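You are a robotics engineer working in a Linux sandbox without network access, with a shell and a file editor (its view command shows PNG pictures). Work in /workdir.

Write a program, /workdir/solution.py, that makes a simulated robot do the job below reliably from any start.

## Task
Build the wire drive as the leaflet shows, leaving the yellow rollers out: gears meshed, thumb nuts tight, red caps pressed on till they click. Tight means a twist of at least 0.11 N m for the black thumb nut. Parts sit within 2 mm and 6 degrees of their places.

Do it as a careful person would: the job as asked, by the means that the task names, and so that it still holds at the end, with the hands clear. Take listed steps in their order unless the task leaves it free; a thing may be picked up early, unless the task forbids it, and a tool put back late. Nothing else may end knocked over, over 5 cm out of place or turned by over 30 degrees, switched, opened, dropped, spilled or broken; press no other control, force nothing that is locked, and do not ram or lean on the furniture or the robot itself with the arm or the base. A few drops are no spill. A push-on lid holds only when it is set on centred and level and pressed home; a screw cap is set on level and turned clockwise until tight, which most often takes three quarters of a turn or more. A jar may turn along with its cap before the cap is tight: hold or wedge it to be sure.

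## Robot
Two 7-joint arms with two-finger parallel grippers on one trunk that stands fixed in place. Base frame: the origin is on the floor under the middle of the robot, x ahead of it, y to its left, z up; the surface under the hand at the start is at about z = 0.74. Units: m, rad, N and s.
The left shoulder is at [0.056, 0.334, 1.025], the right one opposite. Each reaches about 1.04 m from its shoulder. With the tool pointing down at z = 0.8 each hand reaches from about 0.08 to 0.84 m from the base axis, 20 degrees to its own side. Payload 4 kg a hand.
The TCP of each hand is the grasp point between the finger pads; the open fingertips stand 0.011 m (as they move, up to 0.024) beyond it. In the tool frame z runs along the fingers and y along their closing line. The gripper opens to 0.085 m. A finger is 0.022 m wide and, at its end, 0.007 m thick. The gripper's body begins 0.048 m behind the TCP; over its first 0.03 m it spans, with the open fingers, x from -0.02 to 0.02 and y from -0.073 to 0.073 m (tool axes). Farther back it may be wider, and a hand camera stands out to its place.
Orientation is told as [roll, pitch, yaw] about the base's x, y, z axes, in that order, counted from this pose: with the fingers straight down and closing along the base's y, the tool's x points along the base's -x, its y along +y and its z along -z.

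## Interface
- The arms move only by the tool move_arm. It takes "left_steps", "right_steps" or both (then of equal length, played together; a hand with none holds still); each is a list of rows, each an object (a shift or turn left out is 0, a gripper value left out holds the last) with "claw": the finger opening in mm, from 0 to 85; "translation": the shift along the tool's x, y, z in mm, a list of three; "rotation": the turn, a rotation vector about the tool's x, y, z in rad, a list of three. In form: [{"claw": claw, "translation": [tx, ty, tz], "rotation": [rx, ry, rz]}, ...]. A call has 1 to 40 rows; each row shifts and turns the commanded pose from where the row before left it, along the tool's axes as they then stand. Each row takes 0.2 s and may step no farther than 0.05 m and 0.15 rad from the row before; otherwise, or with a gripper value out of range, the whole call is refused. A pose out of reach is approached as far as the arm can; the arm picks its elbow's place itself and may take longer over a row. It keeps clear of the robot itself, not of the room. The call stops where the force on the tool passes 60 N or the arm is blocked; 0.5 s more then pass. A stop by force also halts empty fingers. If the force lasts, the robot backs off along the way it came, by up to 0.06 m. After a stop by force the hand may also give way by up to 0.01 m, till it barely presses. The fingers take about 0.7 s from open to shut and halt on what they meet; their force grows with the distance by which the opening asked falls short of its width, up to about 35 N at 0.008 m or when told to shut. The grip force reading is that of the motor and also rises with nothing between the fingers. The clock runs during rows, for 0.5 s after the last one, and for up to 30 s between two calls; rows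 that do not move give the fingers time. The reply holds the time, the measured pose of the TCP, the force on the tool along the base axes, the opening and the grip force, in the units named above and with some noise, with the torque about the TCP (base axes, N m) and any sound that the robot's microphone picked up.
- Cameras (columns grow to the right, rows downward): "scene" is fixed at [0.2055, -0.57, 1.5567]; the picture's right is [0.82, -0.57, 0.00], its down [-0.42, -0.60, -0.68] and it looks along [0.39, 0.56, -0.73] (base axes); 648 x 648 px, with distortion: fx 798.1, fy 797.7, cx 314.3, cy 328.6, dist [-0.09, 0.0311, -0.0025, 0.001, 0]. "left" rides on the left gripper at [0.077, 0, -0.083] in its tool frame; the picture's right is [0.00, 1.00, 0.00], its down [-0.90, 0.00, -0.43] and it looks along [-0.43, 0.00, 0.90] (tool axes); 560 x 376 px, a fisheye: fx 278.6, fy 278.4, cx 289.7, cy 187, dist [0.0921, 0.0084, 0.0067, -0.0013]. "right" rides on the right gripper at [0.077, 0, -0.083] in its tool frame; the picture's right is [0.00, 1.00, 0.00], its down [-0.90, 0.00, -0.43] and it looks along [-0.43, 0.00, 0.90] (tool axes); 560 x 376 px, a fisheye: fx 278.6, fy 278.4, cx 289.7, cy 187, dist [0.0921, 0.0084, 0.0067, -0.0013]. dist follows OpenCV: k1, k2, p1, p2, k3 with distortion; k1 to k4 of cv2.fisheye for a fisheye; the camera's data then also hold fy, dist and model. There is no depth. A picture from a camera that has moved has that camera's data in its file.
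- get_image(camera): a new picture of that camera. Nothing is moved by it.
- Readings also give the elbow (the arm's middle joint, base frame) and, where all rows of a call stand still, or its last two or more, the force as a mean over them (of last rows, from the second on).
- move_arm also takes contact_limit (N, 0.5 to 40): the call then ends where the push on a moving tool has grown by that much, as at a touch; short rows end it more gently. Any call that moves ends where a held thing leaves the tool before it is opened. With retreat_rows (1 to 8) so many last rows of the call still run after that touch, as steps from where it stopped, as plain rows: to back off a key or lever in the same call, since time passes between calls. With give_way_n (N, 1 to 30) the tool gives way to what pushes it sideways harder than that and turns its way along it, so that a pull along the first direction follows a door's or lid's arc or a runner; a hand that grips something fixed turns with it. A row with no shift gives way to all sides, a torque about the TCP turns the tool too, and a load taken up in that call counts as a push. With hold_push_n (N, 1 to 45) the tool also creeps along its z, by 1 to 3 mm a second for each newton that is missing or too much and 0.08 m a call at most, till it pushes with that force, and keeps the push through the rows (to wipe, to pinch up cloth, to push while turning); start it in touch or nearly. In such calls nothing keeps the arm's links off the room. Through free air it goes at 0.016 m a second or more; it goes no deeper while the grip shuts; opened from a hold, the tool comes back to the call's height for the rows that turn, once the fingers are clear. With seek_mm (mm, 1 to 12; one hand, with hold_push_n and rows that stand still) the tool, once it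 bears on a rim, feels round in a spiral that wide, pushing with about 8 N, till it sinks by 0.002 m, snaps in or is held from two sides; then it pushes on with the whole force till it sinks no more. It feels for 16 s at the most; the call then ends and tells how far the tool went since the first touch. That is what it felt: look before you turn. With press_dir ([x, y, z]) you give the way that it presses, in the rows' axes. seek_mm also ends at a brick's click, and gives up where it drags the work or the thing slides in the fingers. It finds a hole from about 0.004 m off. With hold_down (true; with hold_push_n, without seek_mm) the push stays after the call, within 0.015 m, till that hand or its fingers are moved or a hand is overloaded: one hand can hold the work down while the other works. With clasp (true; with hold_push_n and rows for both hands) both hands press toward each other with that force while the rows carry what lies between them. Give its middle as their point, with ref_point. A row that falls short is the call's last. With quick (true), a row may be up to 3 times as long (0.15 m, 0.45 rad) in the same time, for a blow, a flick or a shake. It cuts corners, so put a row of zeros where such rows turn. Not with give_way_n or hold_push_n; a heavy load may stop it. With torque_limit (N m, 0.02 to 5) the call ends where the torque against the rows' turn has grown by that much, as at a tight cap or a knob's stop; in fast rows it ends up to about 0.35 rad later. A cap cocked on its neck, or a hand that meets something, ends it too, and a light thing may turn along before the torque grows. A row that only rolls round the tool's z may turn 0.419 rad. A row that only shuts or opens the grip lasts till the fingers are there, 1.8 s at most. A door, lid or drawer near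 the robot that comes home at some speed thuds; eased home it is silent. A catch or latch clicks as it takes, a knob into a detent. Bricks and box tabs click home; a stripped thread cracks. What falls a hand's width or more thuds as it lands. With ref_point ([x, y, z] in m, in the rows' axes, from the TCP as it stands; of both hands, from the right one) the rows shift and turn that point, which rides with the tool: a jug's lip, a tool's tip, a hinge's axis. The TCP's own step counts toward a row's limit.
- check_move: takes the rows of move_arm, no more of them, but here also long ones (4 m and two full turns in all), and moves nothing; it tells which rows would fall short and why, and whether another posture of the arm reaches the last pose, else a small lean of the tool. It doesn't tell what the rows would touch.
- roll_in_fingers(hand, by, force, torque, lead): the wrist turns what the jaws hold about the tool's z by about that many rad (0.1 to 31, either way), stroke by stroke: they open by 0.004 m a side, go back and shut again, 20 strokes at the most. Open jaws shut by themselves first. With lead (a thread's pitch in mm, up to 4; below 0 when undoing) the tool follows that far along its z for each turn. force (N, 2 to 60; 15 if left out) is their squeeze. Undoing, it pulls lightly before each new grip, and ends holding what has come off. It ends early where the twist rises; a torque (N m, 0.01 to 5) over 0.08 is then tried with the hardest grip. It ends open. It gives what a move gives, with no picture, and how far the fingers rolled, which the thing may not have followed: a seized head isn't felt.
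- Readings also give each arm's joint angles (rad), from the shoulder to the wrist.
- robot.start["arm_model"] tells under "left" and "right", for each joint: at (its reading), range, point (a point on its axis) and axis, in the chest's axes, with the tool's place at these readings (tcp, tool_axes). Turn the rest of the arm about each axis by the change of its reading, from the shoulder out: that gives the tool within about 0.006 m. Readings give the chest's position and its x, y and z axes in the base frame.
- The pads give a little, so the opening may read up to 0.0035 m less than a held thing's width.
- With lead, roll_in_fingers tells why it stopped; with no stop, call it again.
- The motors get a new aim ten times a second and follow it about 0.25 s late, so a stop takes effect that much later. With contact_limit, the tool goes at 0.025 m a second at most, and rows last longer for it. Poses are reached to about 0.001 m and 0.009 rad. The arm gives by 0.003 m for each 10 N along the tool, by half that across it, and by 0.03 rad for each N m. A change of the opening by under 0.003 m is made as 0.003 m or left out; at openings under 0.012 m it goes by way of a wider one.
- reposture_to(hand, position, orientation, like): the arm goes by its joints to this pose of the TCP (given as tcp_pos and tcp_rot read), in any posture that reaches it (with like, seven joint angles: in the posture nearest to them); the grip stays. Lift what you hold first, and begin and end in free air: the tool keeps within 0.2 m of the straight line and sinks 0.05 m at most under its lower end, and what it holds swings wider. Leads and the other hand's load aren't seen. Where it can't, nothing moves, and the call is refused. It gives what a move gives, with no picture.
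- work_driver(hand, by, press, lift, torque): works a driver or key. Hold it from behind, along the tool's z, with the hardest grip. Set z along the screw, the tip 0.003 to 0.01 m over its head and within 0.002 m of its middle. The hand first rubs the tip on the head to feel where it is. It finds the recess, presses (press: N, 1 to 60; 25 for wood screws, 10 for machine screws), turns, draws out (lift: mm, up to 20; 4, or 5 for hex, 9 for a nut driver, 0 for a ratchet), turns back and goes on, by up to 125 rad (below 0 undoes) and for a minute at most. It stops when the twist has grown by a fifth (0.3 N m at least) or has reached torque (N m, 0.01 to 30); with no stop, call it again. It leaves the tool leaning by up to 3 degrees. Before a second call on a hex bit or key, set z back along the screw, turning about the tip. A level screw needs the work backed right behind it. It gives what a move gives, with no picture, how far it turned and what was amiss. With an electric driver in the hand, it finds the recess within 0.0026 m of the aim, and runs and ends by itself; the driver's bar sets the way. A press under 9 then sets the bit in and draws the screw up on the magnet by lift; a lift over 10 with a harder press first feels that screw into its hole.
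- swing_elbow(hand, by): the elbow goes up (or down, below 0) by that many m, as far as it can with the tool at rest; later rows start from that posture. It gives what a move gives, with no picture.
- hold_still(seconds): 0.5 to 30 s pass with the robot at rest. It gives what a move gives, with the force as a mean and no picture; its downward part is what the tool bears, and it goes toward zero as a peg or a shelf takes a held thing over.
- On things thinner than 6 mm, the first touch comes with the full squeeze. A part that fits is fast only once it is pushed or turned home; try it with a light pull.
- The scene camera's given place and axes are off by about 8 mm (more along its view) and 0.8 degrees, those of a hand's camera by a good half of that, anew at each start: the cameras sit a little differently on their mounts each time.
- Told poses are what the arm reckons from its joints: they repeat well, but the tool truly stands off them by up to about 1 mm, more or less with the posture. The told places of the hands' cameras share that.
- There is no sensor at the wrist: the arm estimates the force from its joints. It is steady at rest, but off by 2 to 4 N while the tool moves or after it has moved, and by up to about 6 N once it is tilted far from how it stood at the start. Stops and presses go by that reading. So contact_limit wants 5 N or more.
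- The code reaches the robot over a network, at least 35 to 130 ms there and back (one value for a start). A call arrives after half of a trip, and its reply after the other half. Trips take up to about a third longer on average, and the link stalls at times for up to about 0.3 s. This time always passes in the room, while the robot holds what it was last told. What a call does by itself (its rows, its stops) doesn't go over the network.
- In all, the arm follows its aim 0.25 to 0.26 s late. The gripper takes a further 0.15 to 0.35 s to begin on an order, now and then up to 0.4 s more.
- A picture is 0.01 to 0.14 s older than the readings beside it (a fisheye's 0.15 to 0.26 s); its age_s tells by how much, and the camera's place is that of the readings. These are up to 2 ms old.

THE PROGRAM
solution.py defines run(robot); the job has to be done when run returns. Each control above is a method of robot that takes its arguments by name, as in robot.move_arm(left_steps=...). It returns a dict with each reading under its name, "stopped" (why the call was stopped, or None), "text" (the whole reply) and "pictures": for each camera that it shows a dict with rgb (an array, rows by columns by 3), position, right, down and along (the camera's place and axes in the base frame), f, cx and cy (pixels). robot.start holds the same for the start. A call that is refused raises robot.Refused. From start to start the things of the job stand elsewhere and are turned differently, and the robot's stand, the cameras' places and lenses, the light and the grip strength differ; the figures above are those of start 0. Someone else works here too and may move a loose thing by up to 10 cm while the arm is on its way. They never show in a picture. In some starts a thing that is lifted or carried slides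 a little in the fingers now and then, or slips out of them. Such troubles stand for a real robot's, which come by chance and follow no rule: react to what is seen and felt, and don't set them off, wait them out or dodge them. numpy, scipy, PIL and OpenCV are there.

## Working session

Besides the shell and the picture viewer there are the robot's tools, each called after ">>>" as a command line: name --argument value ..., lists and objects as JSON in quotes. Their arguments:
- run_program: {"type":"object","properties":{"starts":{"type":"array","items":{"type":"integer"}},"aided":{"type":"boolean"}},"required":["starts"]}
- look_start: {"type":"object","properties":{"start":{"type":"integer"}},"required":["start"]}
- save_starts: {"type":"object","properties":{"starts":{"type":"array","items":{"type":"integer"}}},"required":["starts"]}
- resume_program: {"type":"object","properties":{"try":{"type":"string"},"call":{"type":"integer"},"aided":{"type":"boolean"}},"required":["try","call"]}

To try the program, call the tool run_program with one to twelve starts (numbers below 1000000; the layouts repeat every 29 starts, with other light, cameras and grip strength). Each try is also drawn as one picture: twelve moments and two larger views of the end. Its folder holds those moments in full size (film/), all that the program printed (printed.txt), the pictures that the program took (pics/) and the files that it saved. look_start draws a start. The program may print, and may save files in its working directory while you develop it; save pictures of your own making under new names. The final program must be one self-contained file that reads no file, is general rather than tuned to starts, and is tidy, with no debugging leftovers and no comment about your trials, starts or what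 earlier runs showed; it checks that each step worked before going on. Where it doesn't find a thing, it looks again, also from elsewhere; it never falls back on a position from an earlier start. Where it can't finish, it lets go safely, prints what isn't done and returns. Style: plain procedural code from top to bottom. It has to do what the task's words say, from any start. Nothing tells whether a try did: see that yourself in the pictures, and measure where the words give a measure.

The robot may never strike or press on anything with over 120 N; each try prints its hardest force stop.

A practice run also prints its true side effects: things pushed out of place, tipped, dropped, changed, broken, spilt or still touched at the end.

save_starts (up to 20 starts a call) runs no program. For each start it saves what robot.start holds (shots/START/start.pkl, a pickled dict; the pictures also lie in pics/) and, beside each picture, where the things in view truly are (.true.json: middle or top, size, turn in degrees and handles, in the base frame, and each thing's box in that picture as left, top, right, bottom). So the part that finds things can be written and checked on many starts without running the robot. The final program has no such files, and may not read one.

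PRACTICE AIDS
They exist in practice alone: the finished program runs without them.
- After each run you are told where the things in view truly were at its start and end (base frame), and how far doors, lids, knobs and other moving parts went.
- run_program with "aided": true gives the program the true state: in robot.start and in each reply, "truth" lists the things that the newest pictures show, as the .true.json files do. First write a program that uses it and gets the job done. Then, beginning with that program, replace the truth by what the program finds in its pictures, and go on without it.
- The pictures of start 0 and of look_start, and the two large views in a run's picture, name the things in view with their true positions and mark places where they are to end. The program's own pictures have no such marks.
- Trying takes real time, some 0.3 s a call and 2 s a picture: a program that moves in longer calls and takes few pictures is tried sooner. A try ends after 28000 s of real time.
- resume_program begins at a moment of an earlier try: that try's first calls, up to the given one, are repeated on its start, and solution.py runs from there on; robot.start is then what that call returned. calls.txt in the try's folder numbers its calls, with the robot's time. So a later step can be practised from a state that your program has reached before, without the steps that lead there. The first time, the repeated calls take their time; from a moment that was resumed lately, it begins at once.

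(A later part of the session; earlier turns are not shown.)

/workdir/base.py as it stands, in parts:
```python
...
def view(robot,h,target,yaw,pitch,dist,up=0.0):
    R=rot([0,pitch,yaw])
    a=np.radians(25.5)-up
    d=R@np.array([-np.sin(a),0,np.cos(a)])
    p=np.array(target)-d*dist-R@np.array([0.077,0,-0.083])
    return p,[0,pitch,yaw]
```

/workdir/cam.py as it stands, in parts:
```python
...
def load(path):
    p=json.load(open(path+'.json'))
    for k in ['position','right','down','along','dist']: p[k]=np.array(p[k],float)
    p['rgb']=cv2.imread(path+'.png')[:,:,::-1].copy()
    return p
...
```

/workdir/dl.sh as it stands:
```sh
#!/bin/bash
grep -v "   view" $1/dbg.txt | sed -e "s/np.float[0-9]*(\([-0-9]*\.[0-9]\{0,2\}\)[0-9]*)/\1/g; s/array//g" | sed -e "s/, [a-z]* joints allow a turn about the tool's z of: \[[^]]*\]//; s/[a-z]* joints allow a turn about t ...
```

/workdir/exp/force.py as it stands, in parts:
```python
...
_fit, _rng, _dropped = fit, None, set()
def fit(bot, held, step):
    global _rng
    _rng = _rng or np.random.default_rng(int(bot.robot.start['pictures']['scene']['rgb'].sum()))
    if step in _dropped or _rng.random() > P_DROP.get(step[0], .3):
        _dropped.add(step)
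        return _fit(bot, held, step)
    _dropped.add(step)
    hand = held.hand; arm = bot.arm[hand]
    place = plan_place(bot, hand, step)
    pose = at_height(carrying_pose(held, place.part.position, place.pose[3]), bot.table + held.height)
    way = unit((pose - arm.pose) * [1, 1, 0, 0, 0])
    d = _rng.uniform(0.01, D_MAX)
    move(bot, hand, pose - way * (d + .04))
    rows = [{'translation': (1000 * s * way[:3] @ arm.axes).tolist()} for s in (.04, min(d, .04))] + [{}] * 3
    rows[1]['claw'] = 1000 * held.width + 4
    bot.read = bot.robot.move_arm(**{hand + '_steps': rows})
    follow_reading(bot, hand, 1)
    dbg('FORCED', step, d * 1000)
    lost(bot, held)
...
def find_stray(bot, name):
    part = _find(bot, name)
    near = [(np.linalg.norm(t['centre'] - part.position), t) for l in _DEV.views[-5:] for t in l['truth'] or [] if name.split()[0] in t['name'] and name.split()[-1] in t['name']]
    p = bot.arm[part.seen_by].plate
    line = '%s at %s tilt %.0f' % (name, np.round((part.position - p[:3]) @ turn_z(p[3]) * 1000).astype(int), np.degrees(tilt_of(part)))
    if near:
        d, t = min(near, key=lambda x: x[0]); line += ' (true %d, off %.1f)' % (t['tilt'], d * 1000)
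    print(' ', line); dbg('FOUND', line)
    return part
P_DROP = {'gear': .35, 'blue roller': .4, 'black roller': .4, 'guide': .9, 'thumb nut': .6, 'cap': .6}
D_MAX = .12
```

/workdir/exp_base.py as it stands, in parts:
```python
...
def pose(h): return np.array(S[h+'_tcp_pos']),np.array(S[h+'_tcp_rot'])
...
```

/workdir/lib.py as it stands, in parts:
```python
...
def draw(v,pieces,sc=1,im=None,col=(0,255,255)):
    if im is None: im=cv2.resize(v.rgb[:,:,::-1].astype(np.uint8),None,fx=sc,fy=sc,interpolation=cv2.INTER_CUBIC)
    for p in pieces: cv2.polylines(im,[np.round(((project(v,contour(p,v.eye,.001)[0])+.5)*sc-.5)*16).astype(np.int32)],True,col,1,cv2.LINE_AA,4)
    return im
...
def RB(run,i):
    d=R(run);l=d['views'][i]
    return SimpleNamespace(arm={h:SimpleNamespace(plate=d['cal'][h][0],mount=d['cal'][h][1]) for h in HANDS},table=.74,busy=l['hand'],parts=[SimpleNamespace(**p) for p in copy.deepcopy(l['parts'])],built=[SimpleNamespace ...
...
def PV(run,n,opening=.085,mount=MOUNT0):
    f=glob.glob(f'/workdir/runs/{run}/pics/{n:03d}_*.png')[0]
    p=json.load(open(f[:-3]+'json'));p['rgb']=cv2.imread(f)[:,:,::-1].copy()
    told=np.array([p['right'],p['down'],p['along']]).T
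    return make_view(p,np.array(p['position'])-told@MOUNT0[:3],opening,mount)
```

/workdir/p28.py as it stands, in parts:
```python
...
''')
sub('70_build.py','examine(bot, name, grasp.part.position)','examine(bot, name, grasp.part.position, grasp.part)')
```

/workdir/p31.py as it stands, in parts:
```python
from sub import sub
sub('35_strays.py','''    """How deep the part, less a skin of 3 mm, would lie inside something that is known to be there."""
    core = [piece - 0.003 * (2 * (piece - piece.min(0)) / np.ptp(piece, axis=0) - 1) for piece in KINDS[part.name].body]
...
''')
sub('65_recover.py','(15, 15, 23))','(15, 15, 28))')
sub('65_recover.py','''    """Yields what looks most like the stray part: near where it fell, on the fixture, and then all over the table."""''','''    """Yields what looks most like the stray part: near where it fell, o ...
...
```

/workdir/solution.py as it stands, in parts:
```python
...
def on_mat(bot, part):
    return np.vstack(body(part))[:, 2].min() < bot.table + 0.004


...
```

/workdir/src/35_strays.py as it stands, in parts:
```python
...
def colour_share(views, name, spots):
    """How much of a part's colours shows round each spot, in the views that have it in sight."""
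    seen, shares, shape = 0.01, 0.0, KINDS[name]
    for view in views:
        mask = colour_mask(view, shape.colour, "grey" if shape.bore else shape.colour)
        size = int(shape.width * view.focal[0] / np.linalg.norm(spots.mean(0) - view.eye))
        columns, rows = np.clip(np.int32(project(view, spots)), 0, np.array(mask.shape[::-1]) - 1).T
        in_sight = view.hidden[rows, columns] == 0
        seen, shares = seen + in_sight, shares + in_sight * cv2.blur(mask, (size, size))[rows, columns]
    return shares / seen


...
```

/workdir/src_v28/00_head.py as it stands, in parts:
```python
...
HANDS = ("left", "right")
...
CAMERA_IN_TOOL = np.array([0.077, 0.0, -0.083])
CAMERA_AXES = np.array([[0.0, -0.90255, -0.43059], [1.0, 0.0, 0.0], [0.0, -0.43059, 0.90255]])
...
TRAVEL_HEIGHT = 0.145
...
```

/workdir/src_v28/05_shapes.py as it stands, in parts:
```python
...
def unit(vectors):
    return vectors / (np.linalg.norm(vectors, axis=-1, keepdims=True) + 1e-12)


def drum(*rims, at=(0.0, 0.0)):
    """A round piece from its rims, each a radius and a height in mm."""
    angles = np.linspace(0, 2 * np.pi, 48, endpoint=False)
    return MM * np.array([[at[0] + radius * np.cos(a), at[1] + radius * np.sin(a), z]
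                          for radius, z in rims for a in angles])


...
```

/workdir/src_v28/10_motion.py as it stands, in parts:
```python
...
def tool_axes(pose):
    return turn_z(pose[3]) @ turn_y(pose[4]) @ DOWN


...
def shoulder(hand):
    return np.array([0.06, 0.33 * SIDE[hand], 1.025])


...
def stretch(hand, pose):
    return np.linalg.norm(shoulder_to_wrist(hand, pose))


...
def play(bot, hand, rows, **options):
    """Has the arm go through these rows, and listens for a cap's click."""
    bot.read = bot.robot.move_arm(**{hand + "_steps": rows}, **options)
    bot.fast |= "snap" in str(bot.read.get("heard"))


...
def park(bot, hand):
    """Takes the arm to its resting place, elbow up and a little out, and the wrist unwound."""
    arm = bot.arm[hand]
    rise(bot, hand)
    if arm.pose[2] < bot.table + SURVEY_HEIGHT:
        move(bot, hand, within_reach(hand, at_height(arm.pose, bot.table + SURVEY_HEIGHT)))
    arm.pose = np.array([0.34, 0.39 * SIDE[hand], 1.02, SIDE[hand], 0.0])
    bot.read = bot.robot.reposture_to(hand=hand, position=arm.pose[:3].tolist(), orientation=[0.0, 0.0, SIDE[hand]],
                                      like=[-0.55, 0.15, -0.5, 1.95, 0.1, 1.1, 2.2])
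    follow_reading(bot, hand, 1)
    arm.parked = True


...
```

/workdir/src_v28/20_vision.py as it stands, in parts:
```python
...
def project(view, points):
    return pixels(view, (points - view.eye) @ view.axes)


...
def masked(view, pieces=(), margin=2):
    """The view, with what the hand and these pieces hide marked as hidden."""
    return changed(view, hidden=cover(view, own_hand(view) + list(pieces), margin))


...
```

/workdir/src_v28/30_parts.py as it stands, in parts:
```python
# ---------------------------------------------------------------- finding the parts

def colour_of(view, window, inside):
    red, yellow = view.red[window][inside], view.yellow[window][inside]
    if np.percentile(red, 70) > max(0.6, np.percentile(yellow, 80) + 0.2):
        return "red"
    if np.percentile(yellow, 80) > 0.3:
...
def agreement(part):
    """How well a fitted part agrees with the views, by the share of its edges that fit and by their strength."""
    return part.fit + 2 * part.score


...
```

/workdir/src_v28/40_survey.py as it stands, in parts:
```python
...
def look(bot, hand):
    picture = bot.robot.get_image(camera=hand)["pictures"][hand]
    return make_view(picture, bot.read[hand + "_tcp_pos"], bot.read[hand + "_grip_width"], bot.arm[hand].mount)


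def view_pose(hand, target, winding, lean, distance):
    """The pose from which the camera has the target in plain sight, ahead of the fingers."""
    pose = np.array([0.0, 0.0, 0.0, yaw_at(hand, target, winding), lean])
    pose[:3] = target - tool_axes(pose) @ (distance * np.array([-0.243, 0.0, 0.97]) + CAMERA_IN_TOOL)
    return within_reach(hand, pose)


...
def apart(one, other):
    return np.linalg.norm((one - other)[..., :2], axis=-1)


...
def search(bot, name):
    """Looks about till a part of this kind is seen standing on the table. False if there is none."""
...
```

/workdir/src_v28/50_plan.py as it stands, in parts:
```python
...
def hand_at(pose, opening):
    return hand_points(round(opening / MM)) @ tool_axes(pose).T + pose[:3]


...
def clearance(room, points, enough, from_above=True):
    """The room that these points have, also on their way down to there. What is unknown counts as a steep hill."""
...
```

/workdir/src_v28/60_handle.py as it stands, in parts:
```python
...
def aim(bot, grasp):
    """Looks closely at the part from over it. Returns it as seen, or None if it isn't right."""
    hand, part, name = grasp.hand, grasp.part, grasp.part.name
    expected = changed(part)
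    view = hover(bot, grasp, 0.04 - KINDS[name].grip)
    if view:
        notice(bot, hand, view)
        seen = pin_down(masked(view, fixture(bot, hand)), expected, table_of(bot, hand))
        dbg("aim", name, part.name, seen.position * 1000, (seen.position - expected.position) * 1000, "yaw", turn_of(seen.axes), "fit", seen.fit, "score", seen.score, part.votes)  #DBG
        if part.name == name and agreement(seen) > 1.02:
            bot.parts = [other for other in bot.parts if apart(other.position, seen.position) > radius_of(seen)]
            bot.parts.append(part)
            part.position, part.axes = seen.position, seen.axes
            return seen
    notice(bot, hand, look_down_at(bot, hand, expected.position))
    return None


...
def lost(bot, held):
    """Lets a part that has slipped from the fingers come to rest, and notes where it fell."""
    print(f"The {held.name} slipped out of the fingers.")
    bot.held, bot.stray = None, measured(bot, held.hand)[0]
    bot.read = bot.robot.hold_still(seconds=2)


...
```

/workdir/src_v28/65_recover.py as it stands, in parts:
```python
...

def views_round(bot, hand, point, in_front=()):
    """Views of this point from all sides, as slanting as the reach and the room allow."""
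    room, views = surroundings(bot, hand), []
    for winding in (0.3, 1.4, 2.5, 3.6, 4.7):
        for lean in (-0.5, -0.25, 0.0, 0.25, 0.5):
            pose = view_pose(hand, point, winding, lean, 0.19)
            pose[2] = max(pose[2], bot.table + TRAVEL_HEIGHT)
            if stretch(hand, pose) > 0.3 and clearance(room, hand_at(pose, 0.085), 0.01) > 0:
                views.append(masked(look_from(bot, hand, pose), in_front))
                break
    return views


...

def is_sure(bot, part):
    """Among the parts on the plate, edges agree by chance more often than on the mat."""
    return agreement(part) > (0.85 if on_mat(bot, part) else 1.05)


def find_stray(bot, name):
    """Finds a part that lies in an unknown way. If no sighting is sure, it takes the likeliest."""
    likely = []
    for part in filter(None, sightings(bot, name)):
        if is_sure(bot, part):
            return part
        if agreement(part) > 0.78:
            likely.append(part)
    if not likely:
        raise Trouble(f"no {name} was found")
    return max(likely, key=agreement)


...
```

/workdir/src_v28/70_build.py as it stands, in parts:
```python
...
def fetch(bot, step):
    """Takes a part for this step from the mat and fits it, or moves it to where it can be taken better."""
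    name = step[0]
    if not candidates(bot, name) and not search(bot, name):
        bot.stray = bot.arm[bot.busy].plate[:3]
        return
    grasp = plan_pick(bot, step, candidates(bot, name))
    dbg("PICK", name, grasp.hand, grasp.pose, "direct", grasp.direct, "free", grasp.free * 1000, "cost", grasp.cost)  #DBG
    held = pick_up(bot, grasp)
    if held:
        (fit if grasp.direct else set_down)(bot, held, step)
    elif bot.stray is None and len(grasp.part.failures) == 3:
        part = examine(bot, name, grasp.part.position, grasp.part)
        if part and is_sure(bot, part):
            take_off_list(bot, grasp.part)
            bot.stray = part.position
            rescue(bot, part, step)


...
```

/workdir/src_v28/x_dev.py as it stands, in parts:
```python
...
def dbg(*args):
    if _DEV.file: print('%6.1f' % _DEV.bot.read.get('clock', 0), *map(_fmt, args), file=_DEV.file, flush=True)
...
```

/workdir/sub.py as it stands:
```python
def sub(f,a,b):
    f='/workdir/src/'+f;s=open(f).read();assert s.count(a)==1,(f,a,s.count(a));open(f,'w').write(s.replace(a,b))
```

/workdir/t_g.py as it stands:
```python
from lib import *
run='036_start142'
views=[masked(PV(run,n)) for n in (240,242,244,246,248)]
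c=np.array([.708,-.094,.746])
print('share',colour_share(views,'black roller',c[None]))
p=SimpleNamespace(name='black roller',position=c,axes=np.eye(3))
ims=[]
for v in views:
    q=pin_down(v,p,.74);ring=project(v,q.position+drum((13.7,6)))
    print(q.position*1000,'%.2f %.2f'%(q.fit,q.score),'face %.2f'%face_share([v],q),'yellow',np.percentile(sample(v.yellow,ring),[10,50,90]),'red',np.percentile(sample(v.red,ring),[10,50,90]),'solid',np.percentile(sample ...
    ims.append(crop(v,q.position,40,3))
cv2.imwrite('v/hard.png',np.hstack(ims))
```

```bash
cd /workdir && cat >> t_g.py <<'E'
cv2.imwrite('v/b142.png',np.vstack([np.hstack([cv2.resize(draw(v,[c+drum((17.8,-6),(17.8,6))])*(1-.4*v.hidden[...,None]),None,fx=.8,fy=.8) for v in vs]) for vs in (views[:3],views[3:]+[masked(PV(run,237))])]))
E
python3 t_g.py >/dev/null
```

```text
[ WARN:0@1.717] global loadsave.cpp:1063 imwrite_ Unsupported depth image for selected encoder is fallbacked to CV_8U.
```

View /workdir/v/b142.png

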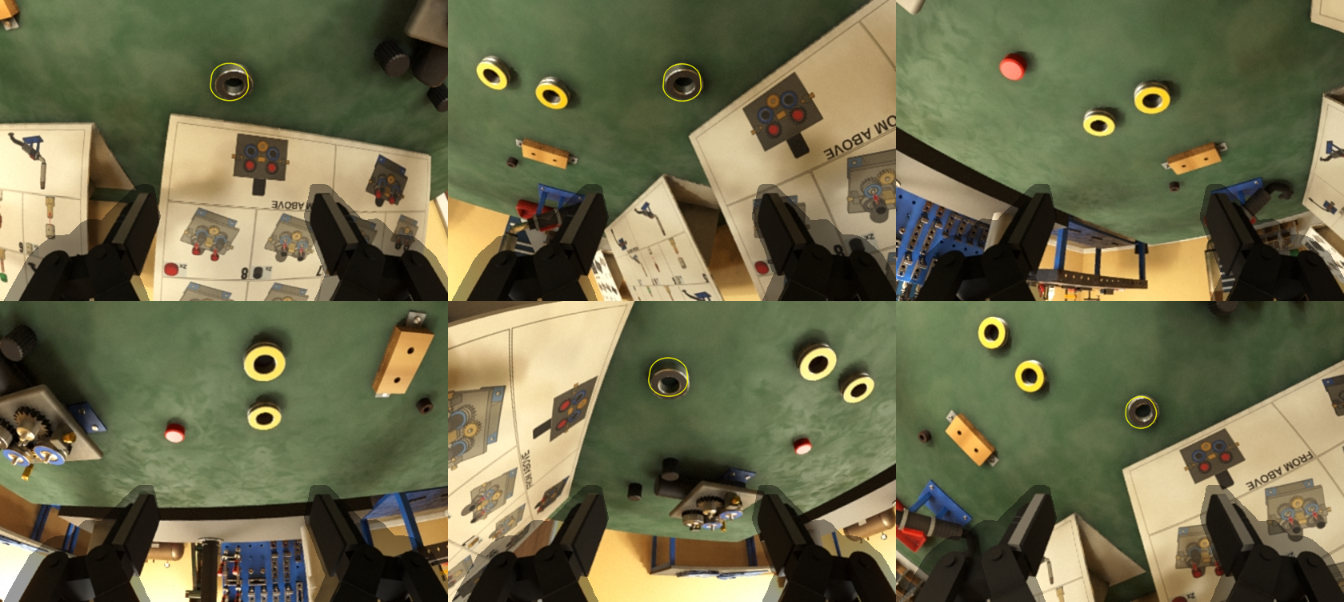

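```bash
cd /workdir && python3 - <<'E'
import json,glob,os,numpy as np
fs=sorted(glob.glob('runs/036_start142/pics/*.json'),key=lambda f:int(os.path.basename(f).split('_')[0]))
out=[]
for f in fs:
    n=int(os.path.basename(f).split('_')[0])
    if n<236: continue
    p=json.load(open(f));e=np.array(p['position']);a=np.array(p['along']);d=np.array(p['down'])
    ray=a*np.cos(.2)-d*np.sin(.2)
    t=e+ray*(.75-e[2])/min(ray[2],-.05)
    out.append((n,f.split('_')[-1][0],e[2],t))
low=[o for o in out if o[2]<.9]
print(len(out),'views; low ones:',[(o[0],o[1],round(o[2],3),np.round(o[3][:2],2).tolist()) for o in low][:40])
E
awk '{print $4}' runs/036_start142/calls.txt | tail -n +199 | tr '\n' ' ' | sed 's/move_arm/m/g; s/get_image/G/g; s/reposture_to/R/g; s/hold_still/H/g; s/ //g' | sed 's/\(mG\)\{2,\}/./g' | fold -w 200
```

```text
714 views; low ones: []
m.m.R.mR.mR.mR.m.m.m.mR.m.m.m.m.mR.m.m.m.m.m.m.m.mR.m.m.mRmmGm.m.m.R.mR.mR.mR.mR.m.m.m.mR.mR.mR.m.mR.mmGmmmmm.m.R.mR.m.m.m.mR.mR.mR.m.mR.mR.m.m.m.mR.m.mR.m.mR.m.m.m.m.m.m.mmGm.m.R.mRmGmR.mR.m.m.m.mR.m
.m.mR.mR.m.mR.m.m.m.mR.mR.m.m.m.m.m.m.m.mRmmGm.m.R.mR.mR.mR.mR.m.m.m.mR.mR.mR.m.mR.m.mR.m.m.m.m.mR.m.m.m.m.m.m.mR
```

```bash
cd /workdir && cat > p32.py <<'E'
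from sub import sub
sub('65_recover.py','''def views_round(bot, hand, point, in_front=()):''','''def in_picture(pose, point):
    right, down, _ = unit((point - pose[:3]) @ tool_axes(pose) - CAMERA_IN_TOOL) @ CAMERA_AXES
    return abs(right) < 0.6 and abs(down) < 0.42


def views_round(bot, hand, point, in_front=()):''')
sub('65_recover.py','''            if stretch(hand, pose) > 0.3 and clearance(room, hand_at(pose, 0.085), 0.01) > 0:''','''            if in_picture(pose, point) and stretch(hand, pose) > 0.3 and clearance(room, hand_at(pose, 0.085), 0.01) > 0:''')
sub('35_strays.py','''        columns, rows = np.clip(np.int32(project(view, spots)), 0, np.array(mask.shape[::-1]) - 1).T
        in_sight = view.hidden[rows, columns] == 0
''','''        at = np.int32(project(view, spots))
        columns, rows = np.clip(at, 0, np.array(mask.shape[::-1]) - 1).T
        in_sight = (view.hidden[rows, columns] == 0) & (at[:, 0] == columns) & (at[:, 1] == rows)
''')
E
python3 p32.py; cat > t_g.py <<'E'
from lib import *
import lib
# how many views does views_round get all over the work area?
run='033_start118';bot=RB(run,147);bot.bare|=True
res={}
lib.look_from=lambda bot,hand,pose:pose
lib.masked=lambda v,p=():v
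for use in (0,1):
    ip=in_picture
    print('with check' if use else 'old: views that had the point')
    lib.in_picture=ip if use else (lambda a,b:True)
    for x in np.arange(.25,.86,.1):
        row=[]
        for y in np.arange(-.5,.51,.1):
            pt=np.array([x,y,.75]);hand=min(HANDS,key=lambda h:apart(pt,shoulder(h)))
            ps=lib.views_round(bot,hand,pt)
            row.append('%d/%d'%(sum(ip(p,pt) for p in ps),len(ps)))
        print('%.2f'%x,' '.join(row))
E
python3 t_g.py
```

```text
old: views that had the point
0.25 0/0 1/1 4/4 5/5 5/5 5/5 5/5 5/5 4/4 1/1 0/0
0.35 1/1 5/5 5/5 5/5 5/5 5/5 5/5 5/5 5/5 5/5 1/1
0.45 3/3 5/5 5/5 5/5 5/5 5/5 5/5 5/5 5/5 5/5 2/2
0.55 3/3 5/5 5/5 5/5 5/5 4/5 5/5 5/5 5/5 5/5 3/3
0.65 3/4 4/5 4/5 4/5 3/5 3/5 3/5 4/5 4/5 4/5 3/3
0.75 2/3 3/5 3/5 3/5 3/5 3/5 3/5 3/5 3/5 3/5 2/3
0.85 3/4 3/5 3/5 3/5 3/5 2/5 3/5 3/5 3/5 3/5 1/2
with check
0.25 0/0 1/1 4/4 5/5 5/5 5/5 5/5 5/5 4/4 1/1 0/0
0.35 1/1 5/5 5/5 5/5 5/5 5/5 5/5 5/5 5/5 5/5 1/1
0.45 3/3 5/5 5/5 5/5 5/5 5/5 5/5 5/5 5/5 5/5 2/2
0.55 3/3 5/5 5/5 5/5 5/5 5/5 5/5 5/5 5/5 5/5 3/3
0.65 3/3 5/5 5/5 5/5 5/5 5/5 5/5 5/5 5/5 5/5 3/3
0.75 2/2 5/5 5/5 5/5 5/5 5/5 5/5 5/5 5/5 5/5 2/2
0.85 3/3 4/4 5/5 5/5 5/5 5/5 5/5 5/5 5/5 4/4 1/1
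```

```bash
cd /workdir && cat > p33.py <<'E'
from sub import sub
sub('65_recover.py','''        for lean in (-0.5, -0.25, 0.0, 0.25, 0.5):
            pose = view_pose(hand, point, winding, lean, 0.19)
            pose[2] = max(pose[2], bot.table + TRAVEL_HEIGHT)
            if in_picture(pose, point) and stretch(hand, pose) > 0.3 and clearance(room, hand_at(pose, 0.085), 0.01) > 0:
''','''        for distance, lean in product((0.19, 0.26), (-0.5, -0.25, 0.0, 0.25, 0.5)):
            pose = view_pose(hand, point, winding, lean, distance)
            pose[2] = max(pose[2], bot.table + TRAVEL_HEIGHT)
            has_room = stretch(hand, pose) > 0.3 and clearance(room, hand_at(pose, 0.085), 0.01) > 0
            if has_room and in_picture(pose, point):
''')
E
python3 p33.py; python3 t_g.py | tail -8
python3 - <<'E'
s=open('/workdir/exp/force.py').read()
a=s.index("    way = unit(");b=s.index("    rows[1]['claw']")
s=s[:a]+'''    way = unit((pose - arm.pose) * [1, 1, 0, 0, 0])
    d = _rng.choice([0.0, 0.0, 0.01, 0.02, 0.04])
    rows = [{'translation': (1000 * s * way[:3] @ arm.axes).tolist()} for s in (d, d)] + [{}] * 3
'''+s[b:]
s=s.replace("P_DROP = {'gear': .35, 'blue roller': .4, 'black roller': .4, 'guide': .9, 'thumb nut': .6, 'cap': .6}","P_DROP = {'gear': .4, 'blue roller': .4, 'black roller': .7, 'guide': .7, 'thumb nut': .6, 'cap': .5}")
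s=s.replace("    print(' ', line); dbg","    dbg")
open('/workdir/exp/force2.py','w').write(s)
E
python3 build.py dev exp/force2.py; sed -n 8,22p exp/force2.py
```

```text
with check
0.25 2/2 3/3 5/5 5/5 5/5 5/5 5/5 5/5 5/5 3/3 0/0
0.35 2/2 5/5 5/5 5/5 5/5 5/5 5/5 5/5 5/5 5/5 2/2
0.45 4/4 5/5 5/5 5/5 5/5 5/5 5/5 5/5 5/5 5/5 2/2
0.55 5/5 5/5 5/5 5/5 5/5 5/5 5/5 5/5 5/5 5/5 4/4
0.65 5/5 5/5 5/5 5/5 5/5 5/5 5/5 5/5 5/5 5/5 4/4
0.75 4/4 5/5 5/5 5/5 5/5 5/5 5/5 5/5 5/5 5/5 4/4
0.85 4/4 5/5 5/5 5/5 5/5 5/5 5/5 5/5 5/5 4/4 3/3
1897 lines
        return _fit(bot, held, step)
    _dropped.add(step)
    hand = held.hand; arm = bot.arm[hand]
    place = plan_place(bot, hand, step)
    pose = at_height(carrying_pose(held, place.part.position, place.pose[3]), bot.table + held.height)
    way = unit((pose - arm.pose) * [1, 1, 0, 0, 0])
    d = _rng.choice([0.0, 0.0, 0.01, 0.02, 0.04])
    rows = [{'translation': (1000 * s * way[:3] @ arm.axes).tolist()} for s in (d, d)] + [{}] * 3
    rows[1]['claw'] = 1000 * held.width + 4
    bot.read = bot.robot.move_arm(**{hand + '_steps': rows})
    follow_reading(bot, hand, 1)
    dbg('FORCED', step, d * 1000)
    lost(bot, held)
_recover = recover
def recover(bot, step):
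```

>>> run_program --starts '[142,138,144,118]' --aided true

```text
start 142: the program ran to its end; ended at 2316 s after 944 calls; force stops 0; side effects: none; picture: runs/037_start142/film.png
truly, at the start (base frame, m): drive gear middle [0.528, 0.22, 0.75], turned -121.0 degrees; grooved blue roller middle [0.468, 0.002, 0.746], turned 103.0 degrees; drive gear middle [0.451, 0.188, 0.75], turned 57.0 degrees; grooved blue roller middle [0.695, -0.184, 0.746], turned -100.0 degrees; drive gear middle [0.716, 0.003, 0.75], turned 163.0 degrees; plain black roller middle [0.583, -0.084, 0.746], turned 47.0 degrees; drive gear middle [0.642, 0.212, 0.75], turned -131.0 degrees; plain black roller middle [0.695, -0.104, 0.746], turned 132.0 degrees; brass wire guide middle [0.447, 0.264, 0.754], turned 128.0 degrees; black thumb nut middle [0.693, 0.145, 0.753], turned 177.0 degrees; red axle cap middle [0.506, -0.063, 0.746], turned -89.0 degrees; black thumb nut middle [0.66, 0.047, 0.753], turned -89.0 degrees; red axle cap middle [0.638, 0.136, 0.746], turned -105.0 degrees; grooved yellow roller middle [0.525, -0.17, 0.746], turned -90.0 degrees; grooved yellow roller middle [0.593, -0.17, 0.746], turned -90.0 degrees; silver nozzle middle [0.55, -0.48, 0.897], turned -90.0 degrees
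truly, at the end (base frame, m): drive gear middle [0.557, 0.12, 0.796], turned -53.0 degrees; grooved blue roller middle [0.557, 0.121, 0.8], turned 92.0 degrees; drive gear middle [0.557, 0.06, 0.796], turned 53.0 degrees; grooved blue roller middle [0.557, 0.06, 0.8], turned -33.0 degrees; drive gear middle [0.593, 0.06, 0.796], turned -63.0 degrees; plain black roller middle [0.592, 0.12, 0.8], turned 20.0 degrees; drive gear middle [0.593, 0.12, 0.796], turned -57.0 degrees; plain black roller middle [0.593, 0.06, 0.8], turned 173.0 degrees; brass wire guide middle [0.575, 0.09, 0.808], turned 90.0 degrees; black thumb nut middle [0.557, 0.12, 0.82], turned -164.0 degrees; red axle cap middle [0.593, 0.12, 0.813], turned -100.0 degrees; black thumb nut middle [0.557, 0.06, 0.82], turned -98.0 degrees; red axle cap middle [0.593, 0.06, 0.813], turned 41.0 degrees; silver nozzle middle [0.55, -0.48, 0.897], turned -90.0 degrees; burnt insulator middle [0.53, -0.37, 0.746], turned -90.0 degrees; grooved yellow roller middle [0.525, -0.17, 0.746], turned -90.0 degrees
The gear slipped out of the fingers.
The gear slipped out of the fingers.
The gear slipped out of the fingers.
The gear slipped out of the fingers.
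The gear slipped out of the fingers.
The blue roller slipped out of the fingers.
The blue roller slipped out of the fingers.
The blue roller slipped out of the fingers.
The black roller slipped out of the fingers.
The guide slipped out of the fingers.
The thumb nut slipped out of the fingers.
The thumb nut slipped out of the fingers.
The cap slipped out of the fingers.
The cap slipped out of the fingers.
The wire drive is built.
real 1887 s, clock 2316, pictures 272

start 138: the program ran to its end; ended at 1597 s after 618 calls; force stops 0; side effects: none; picture: runs/037_start138/film.png
truly, at the start (base frame, m): drive gear middle [0.658, 0.278, 0.75], turned 83.0 degrees; grooved blue roller middle [0.667, 0.021, 0.746], turned 128.0 degrees; drive gear middle [0.395, 0.34, 0.75], turned -149.0 degrees; grooved blue roller middle [0.763, 0.06, 0.746], turned -53.0 degrees; drive gear middle [0.494, 0.199, 0.75], turned 113.0 degrees; plain black roller middle [0.696, -0.054, 0.746], turned 103.0 degrees; drive gear middle [0.753, 0.328, 0.75], turned 113.0 degrees; plain black roller middle [0.509, 0.058, 0.746], turned -94.0 degrees; brass wire guide middle [0.568, 0.368, 0.754], turned 113.0 degrees; black thumb nut middle [0.609, 0.424, 0.753], turned 166.0 degrees; red axle cap middle [0.607, 0.231, 0.746], turned -12.0 degrees; black thumb nut middle [0.531, 0.267, 0.753], turned 109.0 degrees; red axle cap middle [0.768, -0.007, 0.746], turned -127.0 degrees; grooved yellow roller middle [0.575, -0.12, 0.746], turned -90.0 degrees; grooved yellow roller middle [0.643, -0.12, 0.746], turned -90.0 degrees
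truly, at the end (base frame, m): drive gear middle [0.643, 0.17, 0.796], turned 165.0 degrees; grooved blue roller middle [0.607, 0.17, 0.8], turned 65.0 degrees; drive gear middle [0.607, 0.17, 0.796], turned -154.0 degrees; grooved blue roller middle [0.607, 0.11, 0.8], turned -64.0 degrees; drive gear middle [0.607, 0.11, 0.796], turned -167.0 degrees; plain black roller middle [0.643, 0.11, 0.8], turned 101.0 degrees; drive gear middle [0.643, 0.11, 0.796], turned 177.0 degrees; plain black roller middle [0.643, 0.17, 0.8], turned 52.0 degrees; brass wire guide middle [0.625, 0.14, 0.808], turned -90.0 degrees; black thumb nut middle [0.607, 0.17, 0.82], turned 142.0 degrees; red axle cap middle [0.643, 0.11, 0.813], turned 22.0 degrees; black thumb nut middle [0.607, 0.11, 0.82], turned -110.0 degrees; red axle cap middle [0.643, 0.17, 0.813], turned -111.0 degrees; silver nozzle middle [0.6, -0.43, 0.897], turned -90.0 degrees; burnt insulator middle [0.58, -0.32, 0.746], turned -90.0 degrees; red tray middle [0.63, -0.58, 0.752], turned -90.0 degrees
The black roller slipped out of the fingers.
The guide slipped out of the fingers.
The thumb nut slipped out of the fingers.
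The cap slipped out of the fingers.
The wire drive is built.
real 1275 s, clock 1597, pictures 167

start 144: the program ran to its end; ended at 1405 s after 547 calls; force stops 0; side effects: none; picture: runs/037_start144/film.png
truly, at the start (base frame, m): drive gear middle [0.513, -0.13, 0.75], turned -97.0 degrees; grooved blue roller middle [0.727, -0.211, 0.746], turned -6.0 degrees; drive gear middle [0.696, 0.243, 0.75], turned -15.0 degrees; grooved blue roller middle [0.735, 0.098, 0.746], turned -133.0 degrees; drive gear middle [0.749, -0.078, 0.75], turned 85.0 degrees; plain black roller middle [0.762, 0.0, 0.746], turned -57.0 degrees; drive gear middle [0.738, 0.349, 0.75], turned -140.0 degrees; plain black roller middle [0.593, 0.262, 0.746], turned 149.0 degrees; brass wire guide middle [0.777, 0.15, 0.754], turned -150.0 degrees; black thumb nut middle [0.59, 0.377, 0.753], turned 157.0 degrees; red axle cap middle [0.556, 0.128, 0.746], turned -139.0 degrees; black thumb nut middle [0.646, 0.341, 0.753], turned -86.0 degrees; red axle cap middle [0.599, -0.076, 0.746], turned -131.0 degrees; grooved yellow roller middle [0.575, -0.22, 0.746], turned -90.0 degrees; grooved yellow roller middle [0.643, -0.22, 0.746], turned -90.0 degrees; burnt insulator middle [0.58, -0.42, 0.746], turned -90.0 degrees
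truly, at the end (base frame, m): drive gear middle [0.607, 0.07, 0.796], turned 128.0 degrees; grooved blue roller middle [0.606, 0.07, 0.8], turned 43.0 degrees; drive gear middle [0.607, 0.01, 0.796], turned 53.0 degrees; grooved blue roller middle [0.607, 0.01, 0.8], turned -169.0 degrees; drive gear middle [0.643, 0.07, 0.796], turned 162.0 degrees; plain black roller middle [0.643, 0.01, 0.8], turned 158.0 degrees; drive gear middle [0.643, 0.01, 0.796], turned -143.0 degrees; plain black roller middle [0.643, 0.071, 0.8], turned 93.0 degrees; brass wire guide middle [0.625, 0.04, 0.808], turned -91.0 degrees; black thumb nut middle [0.607, 0.07, 0.82], turned 130.0 degrees; red axle cap middle [0.643, 0.01, 0.813], turned -122.0 degrees; black thumb nut middle [0.607, 0.01, 0.82], turned -116.0 degrees; red axle cap middle [0.643, 0.07, 0.813], turned -149.0 degrees; copper contact tip middle [0.6, -0.53, 0.927], turned -90.0 degrees; silver nozzle middle [0.6, -0.53, 0.897], turned -90.0 degrees; burnt insulator middle [0.58, -0.42, 0.746], turned -90.0 degrees
The gear slipped out of the fingers.
The gear slipped out of the fingers.
The black roller slipped out of the fingers.
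The black roller slipped out of the fingers.
The guide slipped out of the fingers.
The wire drive is built.
real 1119 s, clock 1405, pictures 145

start 118: the program ran to its end; ended at 1705 s after 700 calls; force stops 0; side effects: none; picture: runs/037_start118/film.png
truly, at the start (base frame, m): drive gear middle [0.61, -0.193, 0.75], turned 107.0 degrees; grooved blue roller middle [0.754, -0.234, 0.746], turned 30.0 degrees; drive gear middle [0.367, 0.022, 0.75], turned -14.0 degrees; grooved blue roller middle [0.65, -0.112, 0.746], turned 105.0 degrees; drive gear middle [0.453, 0.308, 0.75], turned -1.0 degrees; plain black roller middle [0.44, -0.241, 0.746], turned 83.0 degrees; drive gear middle [0.724, 0.168, 0.75], turned 166.0 degrees; plain black roller middle [0.442, -0.156, 0.746], turned 142.0 degrees; brass wire guide middle [0.738, 0.113, 0.754], turned 79.0 degrees; black thumb nut middle [0.555, -0.182, 0.753], turned -156.0 degrees; red axle cap middle [0.477, -0.063, 0.746], turned 58.0 degrees; black thumb nut middle [0.636, 0.32, 0.753], turned -127.0 degrees; red axle cap middle [0.703, -0.003, 0.746], turned 163.0 degrees; grooved yellow roller middle [0.525, -0.27, 0.746], turned -90.0 degrees; grooved yellow roller middle [0.593, -0.27, 0.746], turned -90.0 degrees; copper contact tip middle [0.55, -0.58, 0.927], turned -90.0 degrees
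truly, at the end (base frame, m): drive gear middle [0.557, 0.02, 0.796], turned -50.0 degrees; grooved blue roller middle [0.557, -0.039, 0.8], turned 136.0 degrees; drive gear middle [0.557, -0.04, 0.796], turned -68.0 degrees; grooved blue roller middle [0.557, 0.021, 0.8], turned 150.0 degrees; drive gear middle [0.593, 0.02, 0.796], turned -63.0 degrees; plain black roller middle [0.594, 0.02, 0.8], turned 123.0 degrees; drive gear middle [0.593, -0.04, 0.796], turned 120.0 degrees; plain black roller middle [0.593, -0.04, 0.8], turned 174.0 degrees; brass wire guide middle [0.575, -0.01, 0.808], turned -90.0 degrees; black thumb nut middle [0.557, -0.04, 0.82], turned -144.0 degrees; red axle cap middle [0.593, 0.02, 0.813], turned -45.0 degrees; black thumb nut middle [0.557, 0.02, 0.82], turned -170.0 degrees; red axle cap middle [0.593, -0.04, 0.813], turned -47.0 degrees; silver nozzle middle [0.55, -0.58, 0.897], turned -90.0 degrees; burnt insulator middle [0.53, -0.47, 0.746], turned -90.0 degrees; grooved yellow roller middle [0.525, -0.27, 0.746], turned -90.0 degrees
The gear slipped out of the fingers.
The gear slipped out of the fingers.
The blue roller slipped out of the fingers.
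The blue roller slipped out of the fingers.
The black roller slipped out of the fingers.
The guide slipped out of the fingers.
The thumb nut slipped out of the fingers.
The cap slipped out of the fingers.
The wire drive is built.
real 1385 s, clock 1705, pictures 195
```

```bash
cd /workdir && python3 - <<'E'
import re,glob
for f in sorted(glob.glob('runs/037_*/dbg.txt')):
    out=[]
    for l in open(f):
        if ' examine ' in l:
            nums=re.findall(r"-?\d+\.\d*",re.sub(r"float\d\d","",l))
            k='P' if 'plate' in l else 'm'
            out.append(k+('-' if 'None' in l or 'False' in l else '%.2f'%(float(nums[-2])+2*float(nums[-1]))))
        elif 'FOUND' in l:
            m=re.search(r"FOUND (\w+).*tilt (\d+)(?: \(true (\d+), off (.*)\))?",l);out.append('[%s %s/%s %s]'%m.groups())
        elif re.search('bad width|blocked|stuck|replan|travel failed|DRAG',l): out.append('!'+l.split()[1])
    print(f[5:17],' '.join(out))
E
cat anom.sh
```

```text
037_start118 m1.22 [gear 132/132 0.4] m1.64 [gear 0/0 1.0] m1.53 [gear 0/0 1.2] m1.71 [blue 2/0 1.0] m1.70 [blue 1/0 1.1] m1.73 [blue 1/None None] m1.34 [black 5/0 0.5] m1.72 [guide 0/0 1.1] m1.66 [guide 2/0 1.4] m1.74 [thumb 2/0 1.2] P- m1.98 [cap 178/None None] m1.97 [cap 178/None None] m1.89 [cap 178/None None] m1.80 [cap 90/90 1.2] m1.87 [cap 1/0 1.1] m1.92 [cap 1/0 0.7]
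037_start138 m1.72 [gear 0/0 0.7] !blocked m1.72 [blue 2/0 0.9] m1.31 [black 2/0 0.7] m1.20 [black 1/0 1.0] m1.30 [black 4/0 0.7] P0.67 m1.74 [guide 90/90 0.2] m1.91 [guide 0/0 0.4] m1.47 [thumb 90/90 0.3] m1.64 [thumb 2/0 0.8] m1.95 [cap 2/0 0.6] m1.60 [cap 9/9 0.4] m1.96 [cap 1/0 0.5] m1.96 [cap 1/0 0.5]
037_start142 m1.90 [gear 180/180 0.6] m1.96 [gear 180/180 0.6] m1.94 [gear 180/180 0.8] m1.34 [gear 132/132 0.3] m1.80 [gear 0/0 0.3] m1.71 [gear 180/180 0.7] m1.55 [gear 132/133 0.5] m1.72 [gear 0/0 0.7] m1.69 [gear 0/0 0.3] m1.81 [gear 0/0 0.7] m1.68 [gear 132/133 0.6] m1.82 [gear 0/0 0.5] m1.80 [blue 2/0 1.8] m1.77 [blue 2/0 1.3] m1.75 [blue 2/0 1.1] m1.28 [black 2/0 0.6] m1.91 [guide 0/0 0.6] m1.71 [thumb 179/180 0.6] m1.44 [thumb 90/90 0.5] m1.73 [thumb 1/0 0.4] P0.66 m1.14 [thumb 5/0 0.6] m1.76 [thumb 1/0 0.4] m1.78 [cap 1/0 0.6] !replan m1.99 [cap 1/0 0.4] m1.96 [cap 179/None None] m1.86 [cap 89/90 0.6] m2.01 [cap 3/0 0.5]
037_start144 m1.64 [gear 1/0 0.6] !bad m1.67 [gear 0/0 0.2] m1.70 [gear 0/0 1.5] m1.70 [gear 0/0 1.3] m1.73 [blue 2/0 1.8] m1.42 [black 5/0 1.7] m1.40 [black 5/0 1.7] m1.32 [black 3/0 1.6] !replan m1.85 [guide 0/0 1.5] m1.90 [guide 0/0 1.3]
#!/bin/bash
for d in "$@"; do echo "== $d"; ./dl.sh $d 400 | awk '
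/ PICK /{ if ($0 ~ /direct False/ || $(NF-2)<2.5) print; next}
/ place /{ if ($(NF-2)<1.5) print; next}
/ aim /{ for(i=1;i<=NF;i++) if($i=="fit") f=$(i+1); for(i=1;i<=NF;i++) if($i=="score") s=$(i+1); if (f<0.62||s<0.22||$3!=$(3+($4=="roller"||$4=="nut")+1)) print; next}
/ inspect /{ if ($NF<0.66) print; next}
/ gap /{ if ($2=="gap" && $3>1.0) print; next}
/ held /{ if (NF>4 && $NF<0.45) print; next}
/ cal /{ if ($NF<0.7) print; next}
/ part | pinion | down err | entry err | rolled | cap touch | press 30 |heard: snap|fingers rolled|holes|set down gap|changed by as much/{next}
{print}' | cut -c1-${W:-170}; done
```

```bash
cd /workdir && python3 - <<'E'
import re,glob,numpy as np
rows=[]
for f in sorted(glob.glob('runs/02[6-9]_*/dbg.txt')+glob.glob('runs/03*/dbg.txt')):
    L=[l for l in open(f) if ' view ' not in l and ' holes ' not in l]
    for i,l in enumerate(L[:-2]):
        if ' examine ' in l and 'plate' not in l and 'None' not in l and 'False' not in l:
            nums=re.findall(r"-?\d+\.\d*",re.sub(r"float\d\d","",l));a=float(nums[-2])+2*float(nums[-1])
            if .8<a<1.15: print(f[5:17],'%.2f'%a,re.sub(r"np.float\d\d|array|\s+"," ",l)[:110],'|',re.sub(r"\s+"," ",L[i+1])[:70])
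E
```

```text
028_start11/ 1.08  637.6 examine black roller [ 697.363 -133.16 739.771] 5 ( ([ 701.093, -132.473, 745.029]),  (4.05037452312835 |  637.6 FOUND black roller at [177 -72 -41] tilt 4 
028_start11/ 0.85  707.7 examine black roller [ 592.214 -107.034 739.771] 5 ( ([ 579.473, -107.785, 746.185]),  (8.4410258183411 |  730.9 examine plate black roller 5 (array([-21.167, 35.254, 22.527]),
028_start11/ 0.83  861.1 examine black roller [ 566.422 -125.059 739.771] 5 ( ([ 579.942, -108.252, 745.308]),  (3.2015507999822 |  861.1 new thing [589.759 -84.824 749.771] 0.429 
028_start26/ 1.08  213.5 examine gear [493.726 99.881 739.206] 5 ( ([491.436, 99.049, 752.008]),  (131.47027820338633),  (0.6823 |  236.4 examine plate gear 5 (array([46.508, 41.032, 22.868]), np.float
030_start11/ 0.89  741.4 examine black roller [ 589.208 -100.43 739.771] 5 ( ([ 579.479, -107.803, 746.004]),  (2.21810916762405 |  753.7 new thing [ 561.04 -128.054 749.771] 0.741 
033_start109 0.84 1011.0 examine gear [ 580.175 -312.113 739.449] 5 ( ([ 580.114, -319.946, 741.278]),  (2.0493650098518206),  ( | 1011.0 new thing [674.213 114.093 749.449] 0.031 
033_start116 0.82 1494.3 examine guide [ 584.575 -400.196 739.95 ] 5 ( ([ 569.261, -403.57 , 753.048]),  (59.463028310506985),   | 1494.3 FOUND guide at [-19 1 18] tilt 69 (true 76, off 3.1) 
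037_start142 1.14 1639.8 examine thumb nut [639.152 40.025 740.586] 5 ( ([637.418, 50.425, 753.011]),  (4.593668891737076),  (0. | 1639.8 FOUND thumb nut at [ 63 -39 -34] tilt 5 (true 0, off 0.6) 
```

```bash
cd /workdir && cat > p34.py <<'E'
from sub import sub
sub('65_recover.py','''def is_sure(bot, part):
    """Among the parts on the plate, edges agree by chance more often than on the mat."""
    return agreement(part) > (0.85 if on_mat(bot, part) else 1.05)


''','')
sub('65_recover.py','''        if is_sure(bot, part):
            return part
        if agreement(part) > 0.78:
''','''        if agreement(part) > SURE:
            return part
        may_be_half_hidden = apart(part.position, bot.arm[part.seen_by].plate[:3]) < 0.11
        if agreement(part) > (0.78 if may_be_half_hidden else 0.9):
''')
sub('70_build.py','if part and is_sure(bot, part):','if part and agreement(part) > SURE:')
sub('60_handle.py','agreement(seen) > 1.02','agreement(seen) > SURE')
sub('30_parts.py','''# ---------------------------------------------------------------- finding the parts

''','''# ---------------------------------------------------------------- finding the parts

SURE = 1.02  # From this agreement on, a fitted part is taken to be really there.


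''')
E
python3 p34.py && python3 build.py && python3 lint.py; awk 'length>120' solution.py; grep -n "dbg\|DBG\|_DEV\|truth\|open(" solution.py; cp -r src src_v29; cp solution.py solution_v29.py; python3 - <<'E'
import re,glob,numpy as np
a=[]
for f in glob.glob('/workdir/runs/03*/dbg.txt'):
    for l in open(f):
        m=re.search(r" aim (\w+).* fit (\S+) score (\S+)",l)
        if m: a.append((float(m[2])+2*float(m[3]),m[1],f[14:26]))
a.sort();print(len(a),[(round(x,2),n,f) for x,n,f in a[:14]])
E
```

```text
1787 lines
unused top {'run'}
drum undefined {'at'}
move undefined {'claw', 'rest', 'pace'}
[]
399 [(0.03, 'gear', '037_start142'), (0.05, 'gear', '031_start89/'), (0.06, 'gear', '033_start116'), (0.13, 'gear', '037_start144'), (0.16, 'blue', '033_start118'), (0.33, 'gear', '031_start93/'), (0.35, 'blue', '033_start114'), (1.1, 'thumb', '031_start92/'), (1.11, 'thumb', '031_start87/'), (1.18, 'thumb', '032_start101'), (1.2, 'thumb', '033_start118'), (1.21, 'thumb', '032_start104'), (1.21, 'thumb', '032_start101'), (1.23, 'thumb', '033_start113')]
```

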